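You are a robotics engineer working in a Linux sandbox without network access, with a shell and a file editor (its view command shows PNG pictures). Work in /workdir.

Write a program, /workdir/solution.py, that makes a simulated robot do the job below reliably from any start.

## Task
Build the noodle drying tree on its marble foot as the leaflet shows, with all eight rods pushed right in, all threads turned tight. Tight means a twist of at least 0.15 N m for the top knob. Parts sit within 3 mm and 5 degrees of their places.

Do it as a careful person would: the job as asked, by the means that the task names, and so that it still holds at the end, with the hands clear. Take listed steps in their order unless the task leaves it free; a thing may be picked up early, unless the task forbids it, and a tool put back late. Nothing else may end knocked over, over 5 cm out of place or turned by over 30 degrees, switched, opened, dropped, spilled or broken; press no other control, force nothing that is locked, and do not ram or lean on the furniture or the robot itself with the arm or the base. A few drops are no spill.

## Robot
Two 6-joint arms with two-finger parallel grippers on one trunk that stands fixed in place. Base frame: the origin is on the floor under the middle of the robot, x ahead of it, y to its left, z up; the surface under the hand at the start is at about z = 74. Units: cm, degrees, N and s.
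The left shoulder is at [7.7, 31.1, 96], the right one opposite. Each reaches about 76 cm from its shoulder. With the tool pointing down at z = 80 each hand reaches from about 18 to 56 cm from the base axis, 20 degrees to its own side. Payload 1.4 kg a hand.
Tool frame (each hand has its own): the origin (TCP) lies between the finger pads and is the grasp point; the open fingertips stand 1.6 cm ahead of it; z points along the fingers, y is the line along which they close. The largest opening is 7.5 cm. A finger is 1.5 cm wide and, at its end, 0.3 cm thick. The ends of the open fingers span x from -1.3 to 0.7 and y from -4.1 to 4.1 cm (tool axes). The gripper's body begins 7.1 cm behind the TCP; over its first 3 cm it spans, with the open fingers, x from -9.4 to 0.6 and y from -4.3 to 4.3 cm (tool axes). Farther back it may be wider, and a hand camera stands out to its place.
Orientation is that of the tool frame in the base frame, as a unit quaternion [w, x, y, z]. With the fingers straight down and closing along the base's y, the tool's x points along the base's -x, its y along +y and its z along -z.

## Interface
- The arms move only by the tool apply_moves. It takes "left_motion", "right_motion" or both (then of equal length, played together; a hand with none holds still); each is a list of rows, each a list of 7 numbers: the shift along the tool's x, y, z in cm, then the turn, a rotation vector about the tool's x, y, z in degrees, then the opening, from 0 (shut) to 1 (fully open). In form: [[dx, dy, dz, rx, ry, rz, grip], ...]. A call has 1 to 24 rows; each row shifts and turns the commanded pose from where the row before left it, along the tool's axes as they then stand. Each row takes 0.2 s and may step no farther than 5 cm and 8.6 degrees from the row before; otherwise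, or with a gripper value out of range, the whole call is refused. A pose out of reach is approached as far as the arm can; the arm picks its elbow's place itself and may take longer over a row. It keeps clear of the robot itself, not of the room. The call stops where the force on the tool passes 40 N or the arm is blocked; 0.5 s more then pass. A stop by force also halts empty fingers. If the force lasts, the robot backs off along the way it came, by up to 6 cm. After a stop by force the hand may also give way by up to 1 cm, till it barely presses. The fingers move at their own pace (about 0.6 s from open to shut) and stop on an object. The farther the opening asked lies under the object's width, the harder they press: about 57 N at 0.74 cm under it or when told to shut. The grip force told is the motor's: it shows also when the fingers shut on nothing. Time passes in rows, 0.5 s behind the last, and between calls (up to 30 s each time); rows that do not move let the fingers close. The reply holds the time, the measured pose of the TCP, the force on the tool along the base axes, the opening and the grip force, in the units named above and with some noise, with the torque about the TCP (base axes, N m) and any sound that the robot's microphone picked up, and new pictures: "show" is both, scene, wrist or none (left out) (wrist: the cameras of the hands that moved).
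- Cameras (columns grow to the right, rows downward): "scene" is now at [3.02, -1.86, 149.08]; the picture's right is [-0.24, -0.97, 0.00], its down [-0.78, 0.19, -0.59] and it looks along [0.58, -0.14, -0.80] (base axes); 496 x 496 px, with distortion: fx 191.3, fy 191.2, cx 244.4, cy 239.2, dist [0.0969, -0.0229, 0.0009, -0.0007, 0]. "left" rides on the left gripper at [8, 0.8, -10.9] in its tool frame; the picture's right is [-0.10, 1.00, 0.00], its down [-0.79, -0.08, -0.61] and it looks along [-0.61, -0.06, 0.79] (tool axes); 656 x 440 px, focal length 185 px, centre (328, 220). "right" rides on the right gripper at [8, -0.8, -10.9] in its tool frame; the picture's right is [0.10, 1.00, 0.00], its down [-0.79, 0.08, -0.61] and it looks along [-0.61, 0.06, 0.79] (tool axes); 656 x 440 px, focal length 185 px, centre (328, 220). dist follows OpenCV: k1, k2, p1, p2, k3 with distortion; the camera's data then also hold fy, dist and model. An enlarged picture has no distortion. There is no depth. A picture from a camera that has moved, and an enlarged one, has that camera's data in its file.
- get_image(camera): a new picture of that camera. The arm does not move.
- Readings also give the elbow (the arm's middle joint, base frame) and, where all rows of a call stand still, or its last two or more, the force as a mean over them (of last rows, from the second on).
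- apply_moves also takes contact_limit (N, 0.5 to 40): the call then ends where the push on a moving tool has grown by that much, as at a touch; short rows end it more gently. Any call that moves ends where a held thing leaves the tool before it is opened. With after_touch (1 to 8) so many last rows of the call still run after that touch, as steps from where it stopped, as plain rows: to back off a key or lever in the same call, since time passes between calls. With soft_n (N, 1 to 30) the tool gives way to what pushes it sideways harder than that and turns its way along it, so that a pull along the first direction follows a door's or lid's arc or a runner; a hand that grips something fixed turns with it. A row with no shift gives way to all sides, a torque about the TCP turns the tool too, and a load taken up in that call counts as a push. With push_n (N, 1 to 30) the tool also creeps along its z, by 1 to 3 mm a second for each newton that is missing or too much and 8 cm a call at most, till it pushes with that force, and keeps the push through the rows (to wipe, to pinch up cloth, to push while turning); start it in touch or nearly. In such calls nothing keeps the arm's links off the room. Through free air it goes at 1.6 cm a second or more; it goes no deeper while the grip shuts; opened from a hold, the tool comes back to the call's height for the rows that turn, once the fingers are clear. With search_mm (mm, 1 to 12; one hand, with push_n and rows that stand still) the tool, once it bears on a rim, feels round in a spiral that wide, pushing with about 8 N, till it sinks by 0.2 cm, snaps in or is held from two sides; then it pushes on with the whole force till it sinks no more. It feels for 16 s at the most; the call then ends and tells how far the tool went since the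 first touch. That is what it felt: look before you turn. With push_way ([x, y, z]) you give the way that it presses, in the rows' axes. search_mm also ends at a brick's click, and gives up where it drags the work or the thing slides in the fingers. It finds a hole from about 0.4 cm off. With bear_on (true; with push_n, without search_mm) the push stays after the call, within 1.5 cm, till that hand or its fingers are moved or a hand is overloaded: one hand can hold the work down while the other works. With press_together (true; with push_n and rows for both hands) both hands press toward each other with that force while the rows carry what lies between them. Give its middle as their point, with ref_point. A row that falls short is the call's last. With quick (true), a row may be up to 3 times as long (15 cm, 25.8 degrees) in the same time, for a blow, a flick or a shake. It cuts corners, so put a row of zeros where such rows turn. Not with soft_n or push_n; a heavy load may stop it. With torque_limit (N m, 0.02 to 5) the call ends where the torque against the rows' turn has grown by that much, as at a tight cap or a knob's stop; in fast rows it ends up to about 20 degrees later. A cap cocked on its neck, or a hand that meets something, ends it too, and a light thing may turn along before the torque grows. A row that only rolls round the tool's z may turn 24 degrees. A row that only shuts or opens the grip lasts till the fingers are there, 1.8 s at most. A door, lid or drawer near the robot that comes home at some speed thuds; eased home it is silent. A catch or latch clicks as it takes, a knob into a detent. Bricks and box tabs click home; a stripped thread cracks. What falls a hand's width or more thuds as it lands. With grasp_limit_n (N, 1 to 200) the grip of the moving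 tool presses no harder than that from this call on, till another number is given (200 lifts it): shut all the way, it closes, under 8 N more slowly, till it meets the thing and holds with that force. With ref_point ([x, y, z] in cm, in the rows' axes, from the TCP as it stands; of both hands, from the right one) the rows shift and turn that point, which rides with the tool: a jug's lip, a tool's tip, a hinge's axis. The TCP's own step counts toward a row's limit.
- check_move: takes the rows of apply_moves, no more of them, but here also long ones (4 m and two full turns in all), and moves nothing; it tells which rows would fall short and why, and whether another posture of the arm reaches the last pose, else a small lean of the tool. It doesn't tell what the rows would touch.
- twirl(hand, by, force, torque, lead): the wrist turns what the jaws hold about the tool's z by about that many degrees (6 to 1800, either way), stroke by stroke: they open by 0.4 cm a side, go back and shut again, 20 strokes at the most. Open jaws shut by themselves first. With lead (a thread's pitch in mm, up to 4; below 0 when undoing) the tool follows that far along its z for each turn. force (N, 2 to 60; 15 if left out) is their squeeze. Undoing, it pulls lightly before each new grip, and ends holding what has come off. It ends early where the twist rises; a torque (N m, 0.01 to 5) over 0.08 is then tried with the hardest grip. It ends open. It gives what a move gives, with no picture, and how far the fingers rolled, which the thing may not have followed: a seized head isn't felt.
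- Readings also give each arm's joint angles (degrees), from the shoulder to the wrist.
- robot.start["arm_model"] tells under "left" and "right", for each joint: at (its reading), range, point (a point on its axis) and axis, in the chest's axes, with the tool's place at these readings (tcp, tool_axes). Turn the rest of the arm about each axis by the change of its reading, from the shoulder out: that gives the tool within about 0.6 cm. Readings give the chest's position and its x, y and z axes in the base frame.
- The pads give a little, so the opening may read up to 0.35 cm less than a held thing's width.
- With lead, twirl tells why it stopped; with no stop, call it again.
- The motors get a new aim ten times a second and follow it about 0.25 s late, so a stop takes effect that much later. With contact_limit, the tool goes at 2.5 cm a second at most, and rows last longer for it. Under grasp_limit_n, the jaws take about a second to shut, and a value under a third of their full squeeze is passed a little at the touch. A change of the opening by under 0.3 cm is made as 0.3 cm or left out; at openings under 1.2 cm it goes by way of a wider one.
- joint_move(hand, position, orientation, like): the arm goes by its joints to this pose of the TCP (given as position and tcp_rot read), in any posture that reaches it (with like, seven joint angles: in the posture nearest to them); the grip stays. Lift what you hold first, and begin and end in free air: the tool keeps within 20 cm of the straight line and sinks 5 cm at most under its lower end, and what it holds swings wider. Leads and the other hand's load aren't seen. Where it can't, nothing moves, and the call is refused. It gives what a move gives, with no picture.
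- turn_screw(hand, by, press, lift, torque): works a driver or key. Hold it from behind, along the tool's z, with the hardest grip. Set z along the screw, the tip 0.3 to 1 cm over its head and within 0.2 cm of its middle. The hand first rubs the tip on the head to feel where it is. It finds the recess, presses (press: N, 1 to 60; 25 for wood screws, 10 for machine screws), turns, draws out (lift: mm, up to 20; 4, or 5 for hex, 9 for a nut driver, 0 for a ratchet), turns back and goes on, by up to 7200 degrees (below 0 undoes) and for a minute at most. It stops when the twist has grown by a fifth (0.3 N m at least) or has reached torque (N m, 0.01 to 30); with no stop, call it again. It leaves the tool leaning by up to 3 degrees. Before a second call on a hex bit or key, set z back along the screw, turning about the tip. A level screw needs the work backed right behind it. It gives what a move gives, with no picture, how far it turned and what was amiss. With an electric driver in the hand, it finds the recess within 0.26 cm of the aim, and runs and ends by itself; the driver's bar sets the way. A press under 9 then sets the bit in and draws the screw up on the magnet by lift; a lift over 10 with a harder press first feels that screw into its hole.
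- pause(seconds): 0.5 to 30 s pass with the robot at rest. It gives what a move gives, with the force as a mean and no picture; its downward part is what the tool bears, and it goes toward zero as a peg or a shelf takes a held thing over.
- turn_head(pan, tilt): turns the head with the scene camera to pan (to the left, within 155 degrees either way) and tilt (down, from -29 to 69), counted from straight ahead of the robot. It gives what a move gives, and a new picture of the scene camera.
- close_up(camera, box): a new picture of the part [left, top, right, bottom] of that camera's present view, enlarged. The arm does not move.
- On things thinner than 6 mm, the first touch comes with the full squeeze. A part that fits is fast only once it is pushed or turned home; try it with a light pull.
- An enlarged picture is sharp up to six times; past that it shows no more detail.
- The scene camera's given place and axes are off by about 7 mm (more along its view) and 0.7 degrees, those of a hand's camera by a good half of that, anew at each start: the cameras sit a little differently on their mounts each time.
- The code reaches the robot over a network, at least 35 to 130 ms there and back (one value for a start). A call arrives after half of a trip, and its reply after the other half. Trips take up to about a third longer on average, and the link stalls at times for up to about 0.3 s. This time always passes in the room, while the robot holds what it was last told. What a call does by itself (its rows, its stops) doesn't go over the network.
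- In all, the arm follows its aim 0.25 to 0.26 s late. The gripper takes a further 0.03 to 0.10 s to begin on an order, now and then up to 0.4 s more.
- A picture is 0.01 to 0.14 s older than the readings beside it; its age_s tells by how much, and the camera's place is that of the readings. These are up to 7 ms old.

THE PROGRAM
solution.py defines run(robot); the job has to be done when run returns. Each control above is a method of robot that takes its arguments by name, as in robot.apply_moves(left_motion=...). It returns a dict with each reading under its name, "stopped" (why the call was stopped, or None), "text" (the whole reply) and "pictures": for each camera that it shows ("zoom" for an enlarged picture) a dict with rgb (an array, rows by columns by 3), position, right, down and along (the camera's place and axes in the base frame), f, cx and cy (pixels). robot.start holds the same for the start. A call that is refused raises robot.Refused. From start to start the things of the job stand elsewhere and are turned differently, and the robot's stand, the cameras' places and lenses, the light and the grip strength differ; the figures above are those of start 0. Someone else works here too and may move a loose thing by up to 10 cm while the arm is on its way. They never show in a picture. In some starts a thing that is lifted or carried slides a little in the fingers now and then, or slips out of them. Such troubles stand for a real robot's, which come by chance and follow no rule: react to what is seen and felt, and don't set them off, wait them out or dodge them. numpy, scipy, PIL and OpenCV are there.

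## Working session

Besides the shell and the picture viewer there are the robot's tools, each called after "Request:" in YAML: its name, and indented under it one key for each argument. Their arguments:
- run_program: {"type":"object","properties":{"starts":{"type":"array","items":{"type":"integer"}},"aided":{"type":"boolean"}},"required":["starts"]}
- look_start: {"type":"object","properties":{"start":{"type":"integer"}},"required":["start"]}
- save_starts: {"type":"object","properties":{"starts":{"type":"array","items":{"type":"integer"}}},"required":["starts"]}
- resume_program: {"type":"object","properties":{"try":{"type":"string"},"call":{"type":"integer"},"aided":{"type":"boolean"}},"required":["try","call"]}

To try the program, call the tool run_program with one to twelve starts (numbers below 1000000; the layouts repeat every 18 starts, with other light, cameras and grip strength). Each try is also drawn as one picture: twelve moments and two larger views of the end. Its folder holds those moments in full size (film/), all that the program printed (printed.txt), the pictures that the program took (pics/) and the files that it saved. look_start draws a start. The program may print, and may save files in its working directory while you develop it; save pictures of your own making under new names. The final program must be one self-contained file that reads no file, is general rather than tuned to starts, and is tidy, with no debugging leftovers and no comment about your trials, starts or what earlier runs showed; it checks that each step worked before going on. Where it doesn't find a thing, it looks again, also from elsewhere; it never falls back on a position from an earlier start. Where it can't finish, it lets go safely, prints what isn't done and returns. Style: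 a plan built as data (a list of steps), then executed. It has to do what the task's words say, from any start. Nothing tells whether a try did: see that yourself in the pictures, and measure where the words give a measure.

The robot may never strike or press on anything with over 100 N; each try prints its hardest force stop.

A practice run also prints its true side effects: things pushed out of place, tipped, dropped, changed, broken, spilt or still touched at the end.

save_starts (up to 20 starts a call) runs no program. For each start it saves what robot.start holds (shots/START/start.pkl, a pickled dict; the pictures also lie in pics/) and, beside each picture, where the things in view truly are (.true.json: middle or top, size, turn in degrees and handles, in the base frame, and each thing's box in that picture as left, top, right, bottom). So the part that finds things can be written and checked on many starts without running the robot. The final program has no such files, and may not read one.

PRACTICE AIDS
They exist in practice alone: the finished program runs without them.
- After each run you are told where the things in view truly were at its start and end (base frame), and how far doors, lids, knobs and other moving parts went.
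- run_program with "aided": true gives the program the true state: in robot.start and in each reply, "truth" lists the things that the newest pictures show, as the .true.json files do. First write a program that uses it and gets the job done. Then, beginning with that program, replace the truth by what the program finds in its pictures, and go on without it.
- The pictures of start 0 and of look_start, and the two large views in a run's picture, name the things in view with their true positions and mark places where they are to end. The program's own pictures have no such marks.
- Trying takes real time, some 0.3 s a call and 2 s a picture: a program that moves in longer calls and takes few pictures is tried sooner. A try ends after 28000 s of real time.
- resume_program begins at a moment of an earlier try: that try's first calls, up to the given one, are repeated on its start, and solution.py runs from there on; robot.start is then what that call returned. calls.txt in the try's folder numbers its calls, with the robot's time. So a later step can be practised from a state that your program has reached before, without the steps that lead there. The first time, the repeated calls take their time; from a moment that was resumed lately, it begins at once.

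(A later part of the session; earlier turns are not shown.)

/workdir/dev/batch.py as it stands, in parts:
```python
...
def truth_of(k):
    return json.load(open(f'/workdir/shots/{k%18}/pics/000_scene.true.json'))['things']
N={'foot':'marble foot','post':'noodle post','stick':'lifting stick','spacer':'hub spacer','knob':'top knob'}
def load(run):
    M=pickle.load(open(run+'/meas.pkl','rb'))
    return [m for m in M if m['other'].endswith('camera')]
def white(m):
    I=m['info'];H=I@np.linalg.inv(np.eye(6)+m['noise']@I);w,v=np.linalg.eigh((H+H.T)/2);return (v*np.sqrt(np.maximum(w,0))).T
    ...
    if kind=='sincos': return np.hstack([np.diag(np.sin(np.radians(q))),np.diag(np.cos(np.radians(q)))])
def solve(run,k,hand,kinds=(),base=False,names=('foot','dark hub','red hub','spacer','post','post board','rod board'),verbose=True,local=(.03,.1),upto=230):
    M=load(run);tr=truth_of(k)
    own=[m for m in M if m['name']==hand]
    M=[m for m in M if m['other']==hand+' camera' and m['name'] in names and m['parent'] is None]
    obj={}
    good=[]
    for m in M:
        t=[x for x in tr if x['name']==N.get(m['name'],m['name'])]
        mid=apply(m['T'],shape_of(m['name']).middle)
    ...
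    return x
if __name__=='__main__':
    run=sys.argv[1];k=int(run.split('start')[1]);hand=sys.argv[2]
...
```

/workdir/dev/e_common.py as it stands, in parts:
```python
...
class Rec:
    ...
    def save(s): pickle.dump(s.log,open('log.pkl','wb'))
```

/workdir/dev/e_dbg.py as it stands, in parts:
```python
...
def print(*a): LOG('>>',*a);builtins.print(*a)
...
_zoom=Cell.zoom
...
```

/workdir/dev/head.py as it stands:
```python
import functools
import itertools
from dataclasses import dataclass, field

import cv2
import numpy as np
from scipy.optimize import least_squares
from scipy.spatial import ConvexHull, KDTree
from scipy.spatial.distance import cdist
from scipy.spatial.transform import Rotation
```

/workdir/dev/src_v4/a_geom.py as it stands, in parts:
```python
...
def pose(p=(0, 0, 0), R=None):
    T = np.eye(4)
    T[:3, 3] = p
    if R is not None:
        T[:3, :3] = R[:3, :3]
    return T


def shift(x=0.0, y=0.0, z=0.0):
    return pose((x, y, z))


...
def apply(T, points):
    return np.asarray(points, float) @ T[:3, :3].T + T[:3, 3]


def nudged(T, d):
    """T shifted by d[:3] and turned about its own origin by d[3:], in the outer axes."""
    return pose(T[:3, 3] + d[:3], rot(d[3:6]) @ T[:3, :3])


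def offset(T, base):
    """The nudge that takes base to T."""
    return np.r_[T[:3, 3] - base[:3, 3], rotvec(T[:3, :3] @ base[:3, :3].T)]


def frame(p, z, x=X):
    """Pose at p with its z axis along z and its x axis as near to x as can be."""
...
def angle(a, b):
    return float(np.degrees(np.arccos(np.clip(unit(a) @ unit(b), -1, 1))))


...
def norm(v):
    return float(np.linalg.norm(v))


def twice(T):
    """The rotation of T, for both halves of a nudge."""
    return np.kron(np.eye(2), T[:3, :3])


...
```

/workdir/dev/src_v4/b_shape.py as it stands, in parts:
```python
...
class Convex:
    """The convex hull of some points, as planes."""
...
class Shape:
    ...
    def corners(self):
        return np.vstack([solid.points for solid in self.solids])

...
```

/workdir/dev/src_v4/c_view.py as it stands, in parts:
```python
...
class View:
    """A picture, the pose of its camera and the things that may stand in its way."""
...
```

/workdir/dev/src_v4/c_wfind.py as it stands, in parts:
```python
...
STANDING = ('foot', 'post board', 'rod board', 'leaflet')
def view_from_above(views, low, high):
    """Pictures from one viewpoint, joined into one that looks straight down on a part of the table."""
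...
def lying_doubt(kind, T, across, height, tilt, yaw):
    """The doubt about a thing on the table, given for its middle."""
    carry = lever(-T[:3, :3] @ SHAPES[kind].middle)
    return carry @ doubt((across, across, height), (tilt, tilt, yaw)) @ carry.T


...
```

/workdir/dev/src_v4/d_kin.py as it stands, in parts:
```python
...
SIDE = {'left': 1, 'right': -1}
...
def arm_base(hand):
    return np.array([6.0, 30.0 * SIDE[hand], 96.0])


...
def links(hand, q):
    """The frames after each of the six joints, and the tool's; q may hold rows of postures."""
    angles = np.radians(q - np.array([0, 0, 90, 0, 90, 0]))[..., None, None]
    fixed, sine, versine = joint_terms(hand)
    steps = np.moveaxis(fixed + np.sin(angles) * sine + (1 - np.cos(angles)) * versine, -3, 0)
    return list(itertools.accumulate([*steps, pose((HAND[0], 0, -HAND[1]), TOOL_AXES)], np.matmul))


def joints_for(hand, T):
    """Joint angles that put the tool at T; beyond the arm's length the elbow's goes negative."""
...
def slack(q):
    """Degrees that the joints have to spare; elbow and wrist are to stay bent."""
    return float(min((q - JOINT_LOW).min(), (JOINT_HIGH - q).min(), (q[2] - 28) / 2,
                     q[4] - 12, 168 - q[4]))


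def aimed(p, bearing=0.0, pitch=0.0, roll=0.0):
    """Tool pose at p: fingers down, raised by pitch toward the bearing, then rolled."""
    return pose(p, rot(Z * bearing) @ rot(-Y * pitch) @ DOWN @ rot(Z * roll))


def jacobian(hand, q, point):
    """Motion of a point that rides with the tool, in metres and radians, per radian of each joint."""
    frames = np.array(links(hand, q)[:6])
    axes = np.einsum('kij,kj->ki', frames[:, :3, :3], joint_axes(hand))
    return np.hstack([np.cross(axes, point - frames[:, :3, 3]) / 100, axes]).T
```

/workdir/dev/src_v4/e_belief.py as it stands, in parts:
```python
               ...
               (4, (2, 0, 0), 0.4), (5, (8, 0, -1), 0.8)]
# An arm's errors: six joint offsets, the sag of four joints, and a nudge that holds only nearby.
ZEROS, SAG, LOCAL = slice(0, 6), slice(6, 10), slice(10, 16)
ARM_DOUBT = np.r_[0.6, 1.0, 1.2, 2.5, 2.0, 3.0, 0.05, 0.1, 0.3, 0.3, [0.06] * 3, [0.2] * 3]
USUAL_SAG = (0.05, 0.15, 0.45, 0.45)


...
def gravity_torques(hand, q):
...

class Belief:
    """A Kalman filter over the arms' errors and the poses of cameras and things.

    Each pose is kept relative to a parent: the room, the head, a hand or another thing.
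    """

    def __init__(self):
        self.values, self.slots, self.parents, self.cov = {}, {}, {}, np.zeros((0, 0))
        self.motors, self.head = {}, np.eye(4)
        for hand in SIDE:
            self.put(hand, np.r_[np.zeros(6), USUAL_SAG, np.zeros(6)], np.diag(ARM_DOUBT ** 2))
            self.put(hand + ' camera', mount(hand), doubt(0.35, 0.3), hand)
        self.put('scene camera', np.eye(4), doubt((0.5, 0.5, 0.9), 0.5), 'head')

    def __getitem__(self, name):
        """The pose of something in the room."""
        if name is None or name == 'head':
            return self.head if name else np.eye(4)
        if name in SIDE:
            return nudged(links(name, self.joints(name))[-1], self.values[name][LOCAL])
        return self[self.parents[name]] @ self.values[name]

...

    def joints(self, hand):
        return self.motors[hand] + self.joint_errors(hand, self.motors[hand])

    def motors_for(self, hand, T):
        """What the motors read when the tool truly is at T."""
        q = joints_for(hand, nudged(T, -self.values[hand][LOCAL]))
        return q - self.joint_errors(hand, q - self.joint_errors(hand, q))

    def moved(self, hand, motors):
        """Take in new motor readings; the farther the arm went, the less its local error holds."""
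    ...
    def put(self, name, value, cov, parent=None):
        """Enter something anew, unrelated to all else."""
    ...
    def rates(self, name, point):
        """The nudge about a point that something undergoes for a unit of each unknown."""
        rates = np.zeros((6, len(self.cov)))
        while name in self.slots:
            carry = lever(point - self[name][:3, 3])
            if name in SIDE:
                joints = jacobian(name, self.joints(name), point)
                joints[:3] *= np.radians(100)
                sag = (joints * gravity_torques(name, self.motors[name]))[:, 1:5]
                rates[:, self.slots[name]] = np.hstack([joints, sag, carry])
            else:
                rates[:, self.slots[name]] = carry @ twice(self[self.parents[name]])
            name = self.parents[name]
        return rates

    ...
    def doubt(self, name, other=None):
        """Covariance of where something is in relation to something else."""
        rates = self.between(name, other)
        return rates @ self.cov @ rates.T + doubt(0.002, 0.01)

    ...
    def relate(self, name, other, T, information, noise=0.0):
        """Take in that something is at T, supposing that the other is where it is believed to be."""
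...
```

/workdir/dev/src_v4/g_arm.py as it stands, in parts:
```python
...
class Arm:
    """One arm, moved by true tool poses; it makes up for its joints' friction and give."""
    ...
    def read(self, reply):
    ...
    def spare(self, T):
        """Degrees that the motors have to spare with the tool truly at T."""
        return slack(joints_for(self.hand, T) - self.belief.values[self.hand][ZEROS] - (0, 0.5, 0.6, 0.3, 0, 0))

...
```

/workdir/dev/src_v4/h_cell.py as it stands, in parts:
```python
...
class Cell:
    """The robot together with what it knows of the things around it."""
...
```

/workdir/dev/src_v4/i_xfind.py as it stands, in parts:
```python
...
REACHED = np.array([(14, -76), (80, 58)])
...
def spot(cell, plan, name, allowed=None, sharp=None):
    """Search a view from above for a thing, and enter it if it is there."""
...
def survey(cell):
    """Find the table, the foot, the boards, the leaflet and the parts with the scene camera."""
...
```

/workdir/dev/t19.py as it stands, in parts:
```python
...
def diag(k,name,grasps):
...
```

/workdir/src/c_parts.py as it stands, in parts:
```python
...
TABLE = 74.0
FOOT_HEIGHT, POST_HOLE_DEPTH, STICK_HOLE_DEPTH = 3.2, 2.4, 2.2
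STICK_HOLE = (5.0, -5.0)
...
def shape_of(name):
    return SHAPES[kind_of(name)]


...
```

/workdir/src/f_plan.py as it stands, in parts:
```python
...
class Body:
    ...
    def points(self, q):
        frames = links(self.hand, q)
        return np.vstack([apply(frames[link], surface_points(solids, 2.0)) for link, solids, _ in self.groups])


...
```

```bash
cd /workdir; export OMP_NUM_THREADS=1; python3 - <<'E'
def sub(f,a,b,n=1):
    s=open(f).read();assert s.count(a)>=1,(f,a);open(f,'w').write(s.replace(a,b) if n==0 else s.replace(a,b,n))
f='src/e_belief.py'
sub(f,'''# An arm's errors: six joint offsets, the sag of four joints, and a nudge that holds only nearby.
ZEROS, SAG, LOCAL = slice(0, 6), slice(6, 10), slice(10, 16)
ARM_DOUBT = np.r_[0.6, 1.0, 1.2, 2.5, 2.0, 3.0, 0.05, 0.1, 0.3, 0.3, [0.06] * 3, [0.2] * 3]
USUAL_SAG = (0.05, 0.15, 0.45, 0.45)
''','''# An arm's errors: six joint offsets, the sag of four joints, its base's shift, and a nudge that holds only nearby.
ZEROS, SAG, FOOTING, LOCAL = slice(0, 6), slice(6, 10), slice(10, 13), slice(13, 19)
ARM_DOUBT = np.r_[0.6, 1.0, 1.2, 2.5, 2.0, 3.0, 0.05, 0.1, 0.3, 0.3, [0.3] * 3, [0.06] * 3, [0.2] * 3]
USUAL_SAG = np.array([0.05, 0.15, 0.45, 0.45])
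WORK_SPOT = np.array([30.0, 0, -11])    # from the shoulder; there the errors of place about cancel
''')
sub(f,'''class Belief:''','''def error_rates(hand, q, point):
    """The nudge of the tool about a point for a unit of each joint offset and each sag."""
    joints = jacobian(hand, q, point)
    joints[:3] *= np.radians(100)
    return np.hstack([joints, (joints * gravity_torques(hand, q))[:, 1:5]])


def usual_errors(hand):
    """Mean and covariance of an arm's errors before anything has been seen."""
    spot_at, mix = arm_base(hand) + WORK_SPOT, np.eye(len(ARM_DOUBT))
    mix[FOOTING, :SAG.stop] = -error_rates(hand, joints_for(hand, aimed(spot_at)), spot_at)[:3]
    return mix[:, SAG] @ USUAL_SAG, mix @ np.diag(ARM_DOUBT ** 2) @ mix.T


class Belief:''')
sub(f,"self.put(hand, np.r_[np.zeros(6), USUAL_SAG, np.zeros(6)], np.diag(ARM_DOUBT ** 2))","self.put(hand, *usual_errors(hand))")
sub(f,"            return nudged(links(name, self.joints(name))[-1], self.values[name][LOCAL])","            return nudged(links(name, self.joints(name))[-1], self.tool_error(name))")
sub(f,"    def joints(self, hand):",'''    def tool_error(self, hand):
        return self.values[hand][LOCAL] + np.r_[self.values[hand][FOOTING], 0, 0, 0]

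    def joints(self, hand):''')
sub(f,"nudged(T, -self.values[hand][LOCAL])","nudged(T, -self.tool_error(hand))")
sub(f,'''                joints = jacobian(name, self.joints(name), point)
                joints[:3] *= np.radians(100)
                sag = (joints * gravity_torques(name, self.motors[name]))[:, 1:5]
                rates[:, self.slots[name]] = np.hstack([joints, sag, carry])
''','''                joints = error_rates(name, self.joints(name), point - self.tool_error(name)[:3])
                rates[:, self.slots[name]] = np.hstack([joints, np.eye(6, 3), carry])
''')
sub('src/g_arm.py',"        return slack(joints_for(self.hand, T) - self.belief.values[self.hand][ZEROS] - (0, 0.5, 0.6, 0.3, 0, 0))",
'''        errors = self.belief.values[self.hand]
        return slack(joints_for(self.hand, pose(-errors[FOOTING]) @ T) - errors[ZEROS] - (0, 0.5, 0.6, 0.3, 0, 0))''')
E
cat > dev/ekf.py <<'E'
exec(open('/workdir/dev/batch.py').read().split("if __name__")[0])
RUNS='024_start42 022_start109 022_start113 022_start115 022_start124 016_start3 020_start3 020_start4'.split()+[r for r in os.environ.get('MORE','').split()]
def prep(r):
    M=load('runs/'+r);k=int(r.split('start')[1]);tr=truth_of(k);first={};out=[]
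    for m in M:
        n=m['name']
        if n in SIDE: out.append(m);continue
        if m['parent'] is not None or n not in ('foot','dark hub','red hub','spacer','post','post board','rod board') or m['call']>(230 if r[:3]!='020' else 36): continue
        if r=='022_start124' and n=='spacer': continue
        t=[x for x in tr if x['name']==N.get(n,n)];mid=apply(m['T'],shape_of(n).middle)
        if t and norm(mid-t[0]['centre'])>5: continue
        first.setdefault(n,m['T'])
        if norm(offset(m['T'],first[n])[3:])<15: out.append(m)
    return out,tr
DATA={r:prep(r) for r in RUNS}
def score(r,verbose=False):
    M,tr=DATA[r];b=Belief();tot=0;last=None;P=[]
    for m in M:
        b.head=m['head']
        for h in SIDE: b.moved(h,m['motors'][h])
        n,o=m['name'],m['other'];C=b[o];T=C@m['rel'];B=twice(C);info=B@m['info']@B.T;noise=B@m['noise']@B.T
        if n not in b.values:
            if n in STANDING: b.put(n,frame((*T[:2,3],TABLE-shape_of(n).corners()[:,2].min()),Z,T[:3,0]),doubt((5,5,.05),(.1,.1,20)))
            else: b.put(n,T,lying_doubt(n,T,5,1,3,20))
        elif o!='scene camera':
            W=white(dict(info=info,noise=noise));d=offset(T,b[n]);S=np.eye(6)+W@b.doubt(n,o)@W.T;e=W@d;z=e@np.linalg.solve(S,e)
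            tot+=.5*np.linalg.slogdet(S)[1]+ (6+8)/2*np.log(1+z/8)
            if (m['call'],o)!=last and n not in SIDE:
                dm=apply(T,shape_of(n).middle)-apply(b[n],shape_of(n).middle);P.append(norm(dm))
                if verbose: print(r,m['call'],o[:5],n,dm.round(2),d[3:].round(1),round(z,1))
        last=(m['call'],o);b.relate(n,o,T,info,noise)
    err=[apply(b[n],shape_of(n).middle)-t['centre'] for n in ('foot',) for t in tr if t['name']==N.get(n,n)][0]
    if verbose: print('   foot err',err.round(2),*[b.values[h][:13].round(2) for h in SIDE])
    return tot,P,err
def total():
    o=[score(r) for r in RUNS];P=np.concatenate([x[1] for x in o])
    return sum(x[0] for x in o),np.percentile(P,[50,90,100]).round(2),np.sqrt(np.mean([x[2]**2 for x in o],0)).round(2)
if __name__=='__main__':
    print(total());score(RUNS[0],True)
    pars=[(ARM_DOUBT,[i],'*',1.5) for i in range(13)]+[(ARM_DOUBT,[13,14,15],'*',1.4),(ARM_DOUBT,[16,17,18],'*',1.4)]+[(USUAL_SAG,[i],'+',s) for i,s in enumerate((.02,.04,.1,.1))]+[(WORK_SPOT,[i],'+',4) for i in (0,2)]
    best=total()[0]
    for sweep in range(3):
        for a,i,op,s in pars:
            for sg in (1,-1):
                old=a[i].copy();a[i]=old*s**sg if op=='*' else old+sg*s
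                t=total()[0]
                if t<best-.3: best=t;break
                a[i]=old
        print(total(),ARM_DOUBT,USUAL_SAG,WORK_SPOT,flush=True)
E
timeout 570 python3 dev/ekf.py
```

```text
(np.float64(1902.7831063194049), array([0.19, 0.87, 3.25]), array([0.14, 0.17, 0.03]))
024_start42 24 left  foot [ 0.5   0.79 -0.2 ] [-1.1  1.2  2.6] 2.2
024_start42 26 left  foot [ 0.02  0.26 -0.04] [0.1 0.3 0.3] 7.2
024_start42 28 left  foot [-0.06 -0.28  0.02] [-0.8  0.2 -0.4] 5.5
024_start42 32 right foot [-1.49 -2.08 -2.01] [-6.1  6.7  4.8] 10.7
024_start42 34 right foot [-0.27  0.49  0.1 ] [0.7 1.  0.5] 14.5
024_start42 36 right foot [-0.12  0.43  0.37] [ 0.6 -0.1  0.2] 20.4
024_start42 38 right foot [-0.34 -0.62  0.45] [-0.2 -0.3  0. ] 3.1
024_start42 49 right foot [-0.02 -0.07 -0.24] [-0.   0.4 -0.5] 5.8
024_start42 52 left  foot [0.2  0.21 0.18] [-0.1 -0.3  0.1] 6.4
024_start42 54 right foot [0.   0.23 0.04] [0.  0.1 0. ] 30.9
024_start42 55 left  foot [-0.12 -0.02 -0.01] [-0.3  0.2  0. ] 27.3
024_start42 66 right foot [0.02 0.1  0.13] [ 0.2 -0.3  0.1] 8.3
024_start42 67 left  foot [-0.06 -0.05 -0.02] [ 0.   0.1 -0. ] 13.5
024_start42 70 right post board [-0.1  -0.09 -0.1 ] [0.  0.3 0. ] 2.1
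024_start42 94 right rod board [0.09 0.23 0.38] [0.6 0.4 0.1] 5.4
024_start42 117 left  post board [ 0.02  0.   -0.03] [ 0.2  0.1 -0.1] 1.3
024_start42 119 left  foot [ 0.08 -0.17 -0.01] [-0.3 -0.3 -0.1] 2.2
024_start42 121 left  foot [0.25 0.18 0.01] [ 0.1 -0.1  0.2] 4.2
024_start42 124 right foot [-0.06 -0.06 -0.02] [-0.1 -0.3  0.2] 2.2
024_start42 127 left  foot [-0.04  0.05 -0.13] [0.  0.2 0. ] 2.2
024_start42 129 left  rod board [ 0.01  0.03 -0.09] [-0.3  0.1 -0.1] 0.3
024_start42 132 right post board [ 0.02 -0.13  0.08] [-0.2 -0.1 -0. ] 1.6
024_start42 135 left  foot [ 0.07 -0.24 -0.3 ] [ 0.   0.3 -0.1] 2.0
024_start42 138 right foot [-0.09 -0.05 -0.11] [-0.1  0.4  0.1] 2.9
024_start42 141 left  rod board [-0.1   0.12 -0.11] [0.3 0.2 0.2] 3.5
024_start42 144 right post board [ 0.08 -0.22  0.01] [ 0.4  0.3 -0.1] 9.9
024_start42 145 right post board [-0.04 -0.02  0.01] [0.  0.4 0.1] 9.6
024_start42 169 left  post board [-0.11 -0.11  0.03] [-0.2  0.2 -0.2] 0.9
024_start42 192 left  foot [-0.2  -0.05 -0.16] [ 0.1  0.5 -0.1] 3.0
024_start42 194 left  foot [ 0.04 -0.15 -0.02] [-0.2 -0.2 -0. ] 1.7
024_start42 196 left  rod board [-0.13 -0.01 -0.07] [ 0.2  0.4 -0.2] 3.5
024_start42 199 right foot [-0.08  0.04 -0.03] [ 0.1 -0.3  0.2] 2.6
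024_start42 202 left  rod board [-0.    0.01  0.02] [ 0.1 -0.  -0.2] 0.6
024_start42 204 left  foot [-0.03 -0.08  0.05] [-0.3  0.1  0. ] 1.4
024_start42 206 left  foot [ 0.07 -0.14 -0.19] [-0.   0.3 -0.1] 1.8
024_start42 209 right foot [-0.1  -0.01 -0.14] [-0.2  0.3  0.2] 2.8
024_start42 212 left  rod board [-0.06  0.05 -0.09] [0.3 0.2 0.1] 2.1
024_start42 215 right post board [ 0.02 -0.04  0.11] [-0.2 -0.1  0.1] 1.6
024_start42 221 right post board [ 0.07 -0.08  0.05] [ 0.5  0.3 -0.1] 6.6
024_start42 222 right post board [-0.03  0.    0.01] [-0.1  0.4  0. ] 5.4
   foot err [-0.12 -0.22  0.06] [ 0.33 -0.16 -0.31  0.13  1.44 -2.1   0.03  0.06  0.33  0.74  0.07 -0.5   0.2 ] [-0.82 -1.73  1.55 -6.53 -1.43  4.51  0.08 -0.09  0.28  1.06 -2.43 -0.26  0.15]
(np.float64(1866.9151144276489), array([0.18, 0.86, 3.1 ]), array([0.11, 0.12, 0.03])) [0.6   0.667 0.8   2.5   1.333 3.    0.05  0.15  0.2   0.45  0.2   0.2   0.2   0.06  0.06  0.06  0.143 0.143 0.143] [0.03 0.11 0.35 0.55] [ 34.   0. -11.]
(np.float64(1853.6657965360932), array([0.18, 0.87, 3.17]), array([0.09, 0.1 , 0.03])) [0.6   0.667 0.533 2.5   1.333 3.    0.033 0.1   0.133 0.675 0.133 0.133 0.133 0.06  0.06  0.06  0.102 0.102 0.102] [0.03 0.11 0.35 0.65] [ 34.   0. -11.]
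(np.float64(1846.8701986151907), array([0.18, 0.86, 3.19]), array([0.09, 0.09, 0.03])) [0.6   0.444 0.533 2.5   1.333 3.    0.022 0.1   0.089 0.675 0.133 0.089 0.089 0.06  0.06  0.06  0.102 0.102 0.102] [0.03 0.11 0.35 0.75] [ 34.   0. -11.]
```

```bash
cd /workdir; python3 - <<'E'
def sub(f,a,b,n=1):
    s=open(f).read();assert s.count(a)>=1,(f,a);open(f,'w').write(s.replace(a,b) if n==0 else s.replace(a,b,n))
f='src/e_belief.py'
sub(f,"np.r_[0.6, 1.0, 1.2, 2.5, 2.0, 3.0, 0.05, 0.1, 0.3, 0.3, [0.3] * 3, [0.06] * 3, [0.2] * 3]","np.r_[0.7, 0.6, 0.7, 3.0, 2.2, 3.0, 0.03, 0.1, 0.15, 0.4, [0.17] * 3, [0.06] * 3, [0.16] * 3]")
sub(f,"[0.05, 0.15, 0.45, 0.45]","[0.03, 0.11, 0.35, 0.65]")
sub(f,"[30.0, 0, -11]","[34.0, 0, -11]")
E
python3 -c "
from PIL import Image
a=Image.open('runs/024_start42/fit_061.jpg');a.save('/tmp/a.png')"
```

```text
(no output)
```

View /tmp/a.png

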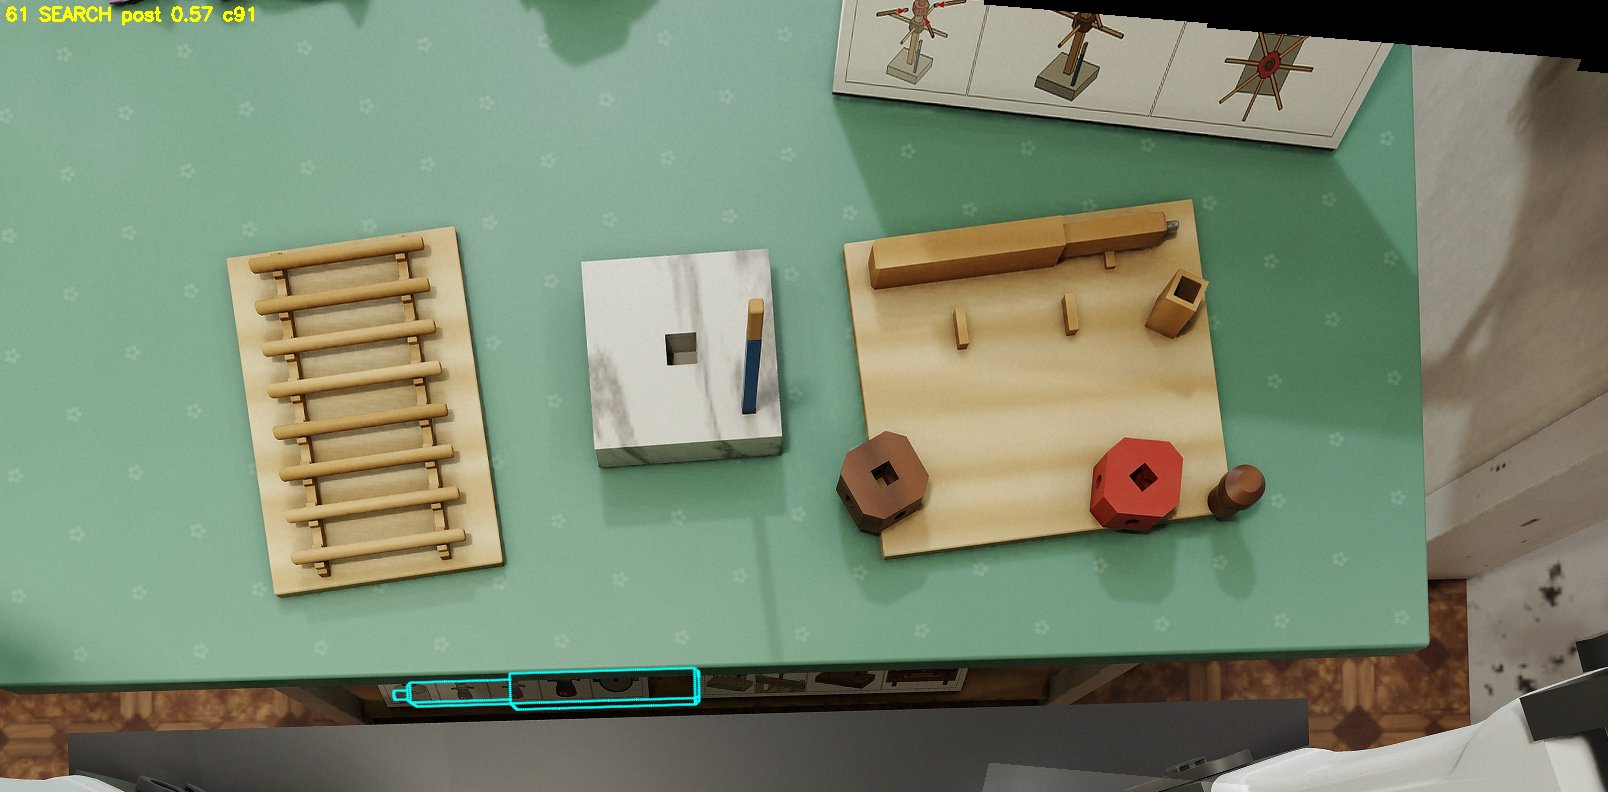

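```bash
cd /workdir; export OMP_NUM_THREADS=1; cat > dev/rr.py <<'E'
exec(open('/workdir/dev/load.py').read())
import sys
def zooms(run):
    log=pickle.load(open(run+'/log.pkl','rb'))
    files=sorted(glob.glob(run+'/pics/*_zoom.png'),key=lambda f:int(os.path.basename(f).split('_')[0]))
    return log,dict(zip([i for i,(n,kw,d) in enumerate(log) if 'zoom' in d['pictures']],files))
class Still:
    class Refused(Exception): pass
    def __init__(s,run):
        s.log,s.files=zooms(run);s.start=s.log[0][2]
        for c,p in s.start['pictures'].items(): p['rgb']=np.array(Image.open(f'{run}/pics/000_{c}.png').convert('RGB'))
    def pic(s,i): return dict(s.log[i][2]['pictures']['zoom'],rgb=np.array(Image.open(s.files[i]).convert('RGB')))
    def state(s,cell,i):
        while 'left_position' not in s.log[i][2]: i-=1
        for a in cell.arms.values(): a.read(s.log[i][2])
    def scene(s,cell,last):
        first=last
        while s.log[first-1][1].get('camera')=='scene': first-=1
        s.state(cell,last)
        return view_from_above([View(s.pic(i),cell.belief['scene camera'],'scene camera') for i in range(first,last+1)],*REACHED)
    def first_scene(s):
        i=min(s.files)
        while s.log[i+1][1].get('camera')=='scene': i+=1
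        return i
def restore(robot,path):
    st=pickle.load(open(path,'rb'));c=Cell.__new__(Cell);vars(c).update(st['cell']);c.robot=robot;c.table=Convex(st['table'])
    c.belief=Belief();vars(c.belief).update(st['belief']);c.arms={h:Arm(c,h) for h in SIDE}
    for h,a in c.arms.items(): vars(a).update(st['arms'][h])
    return c
def _ns(self,plan,sharp,name,mark,T): print('  search',name,round(mark,2),*(() if T is None else (apply(T,shape_of(name).middle),round(angle(T[:3,2],Z)))))
Cell.note_search=_ns
def surveyed(run):
    global scene_from_above
    r=Still(run);c=Cell(r);scene_from_above=lambda cell:r.scene(cell,r.first_scene());survey(c);return r,c
E
cat > /tmp/t.py <<'E'
exec(open('/workdir/dev/rr.py').read())
print(pickle.load(open('runs/024_start42/ck_36.pkl','rb'))['table'][:,:2].round(1).tolist()[:30])
r,c=surveyed('runs/024_start42');print(c.table.points[:len(c.table.points)//2,:2].round(1).tolist())
c.belief.put('stick',shift(*STICK_HOLE, -STICK_HOLE_DEPTH),doubt(.1,.1),'foot')
spot(c,r.scene(c,91),'post')
E
python3 /tmp/t.py
```

```text
[[21.3, -61.4], [21.0, -61.0], [20.6, -59.4], [20.6, -27.0], [21.0, 3.6], [21.3, 27.3], [21.6, 48.3], [22.0, 53.3], [22.3, 58.0], [70.3, 58.0], [77.0, 57.3], [80.0, 57.0], [80.0, -15.0], [79.6, -16.7], [79.0, -19.7], [70.0, -60.0], [69.6, -61.4], [21.3, -61.4], [21.0, -61.0], [20.6, -59.4], [20.6, -27.0], [21.0, 3.6], [21.3, 27.3], [21.6, 48.3], [22.0, 53.3], [22.3, 58.0], [70.3, 58.0], [77.0, 57.3], [80.0, 57.0], [80.0, -15.0]]
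  search foot 0.97 [46.079 -0.315 75.432] 1
  search post board 0.75 [ 44.959 -29.904  74.139] 0
  search rod board 0.89 [44.368 25.406 74.514] 0
  search leaflet 0.91 [ 67.85  -35.059  76.819] 0
  search stick 0.77 [ 49.533 -26.815  75.844] 90
  search red hub 0.88 [ 35.249 -37.016  76.23 ] 0
  search dark hub 0.87 [ 36.191 -16.518  76.287] 1
  search knob 0.84 [ 34.51  -45.276  76.197] 86
  search post 0.71 [ 55.041 -28.844  76.095] 90
  search spacer 0.87 [ 49.388 -40.598  76.712] 0
[[21.3, -61.4], [21.0, -61.0], [20.6, -59.4], [20.6, -27.0], [21.0, 3.6], [21.3, 27.3], [21.6, 48.3], [22.0, 53.3], [22.3, 58.0], [70.3, 58.0], [77.0, 57.3], [80.0, 57.0], [80.0, -15.0], [79.6, -16.7], [79.0, -19.7], [70.0, -60.0], [69.6, -61.4]]
  search post 0.71 [ 55.037 -28.841  76.105] 90
```

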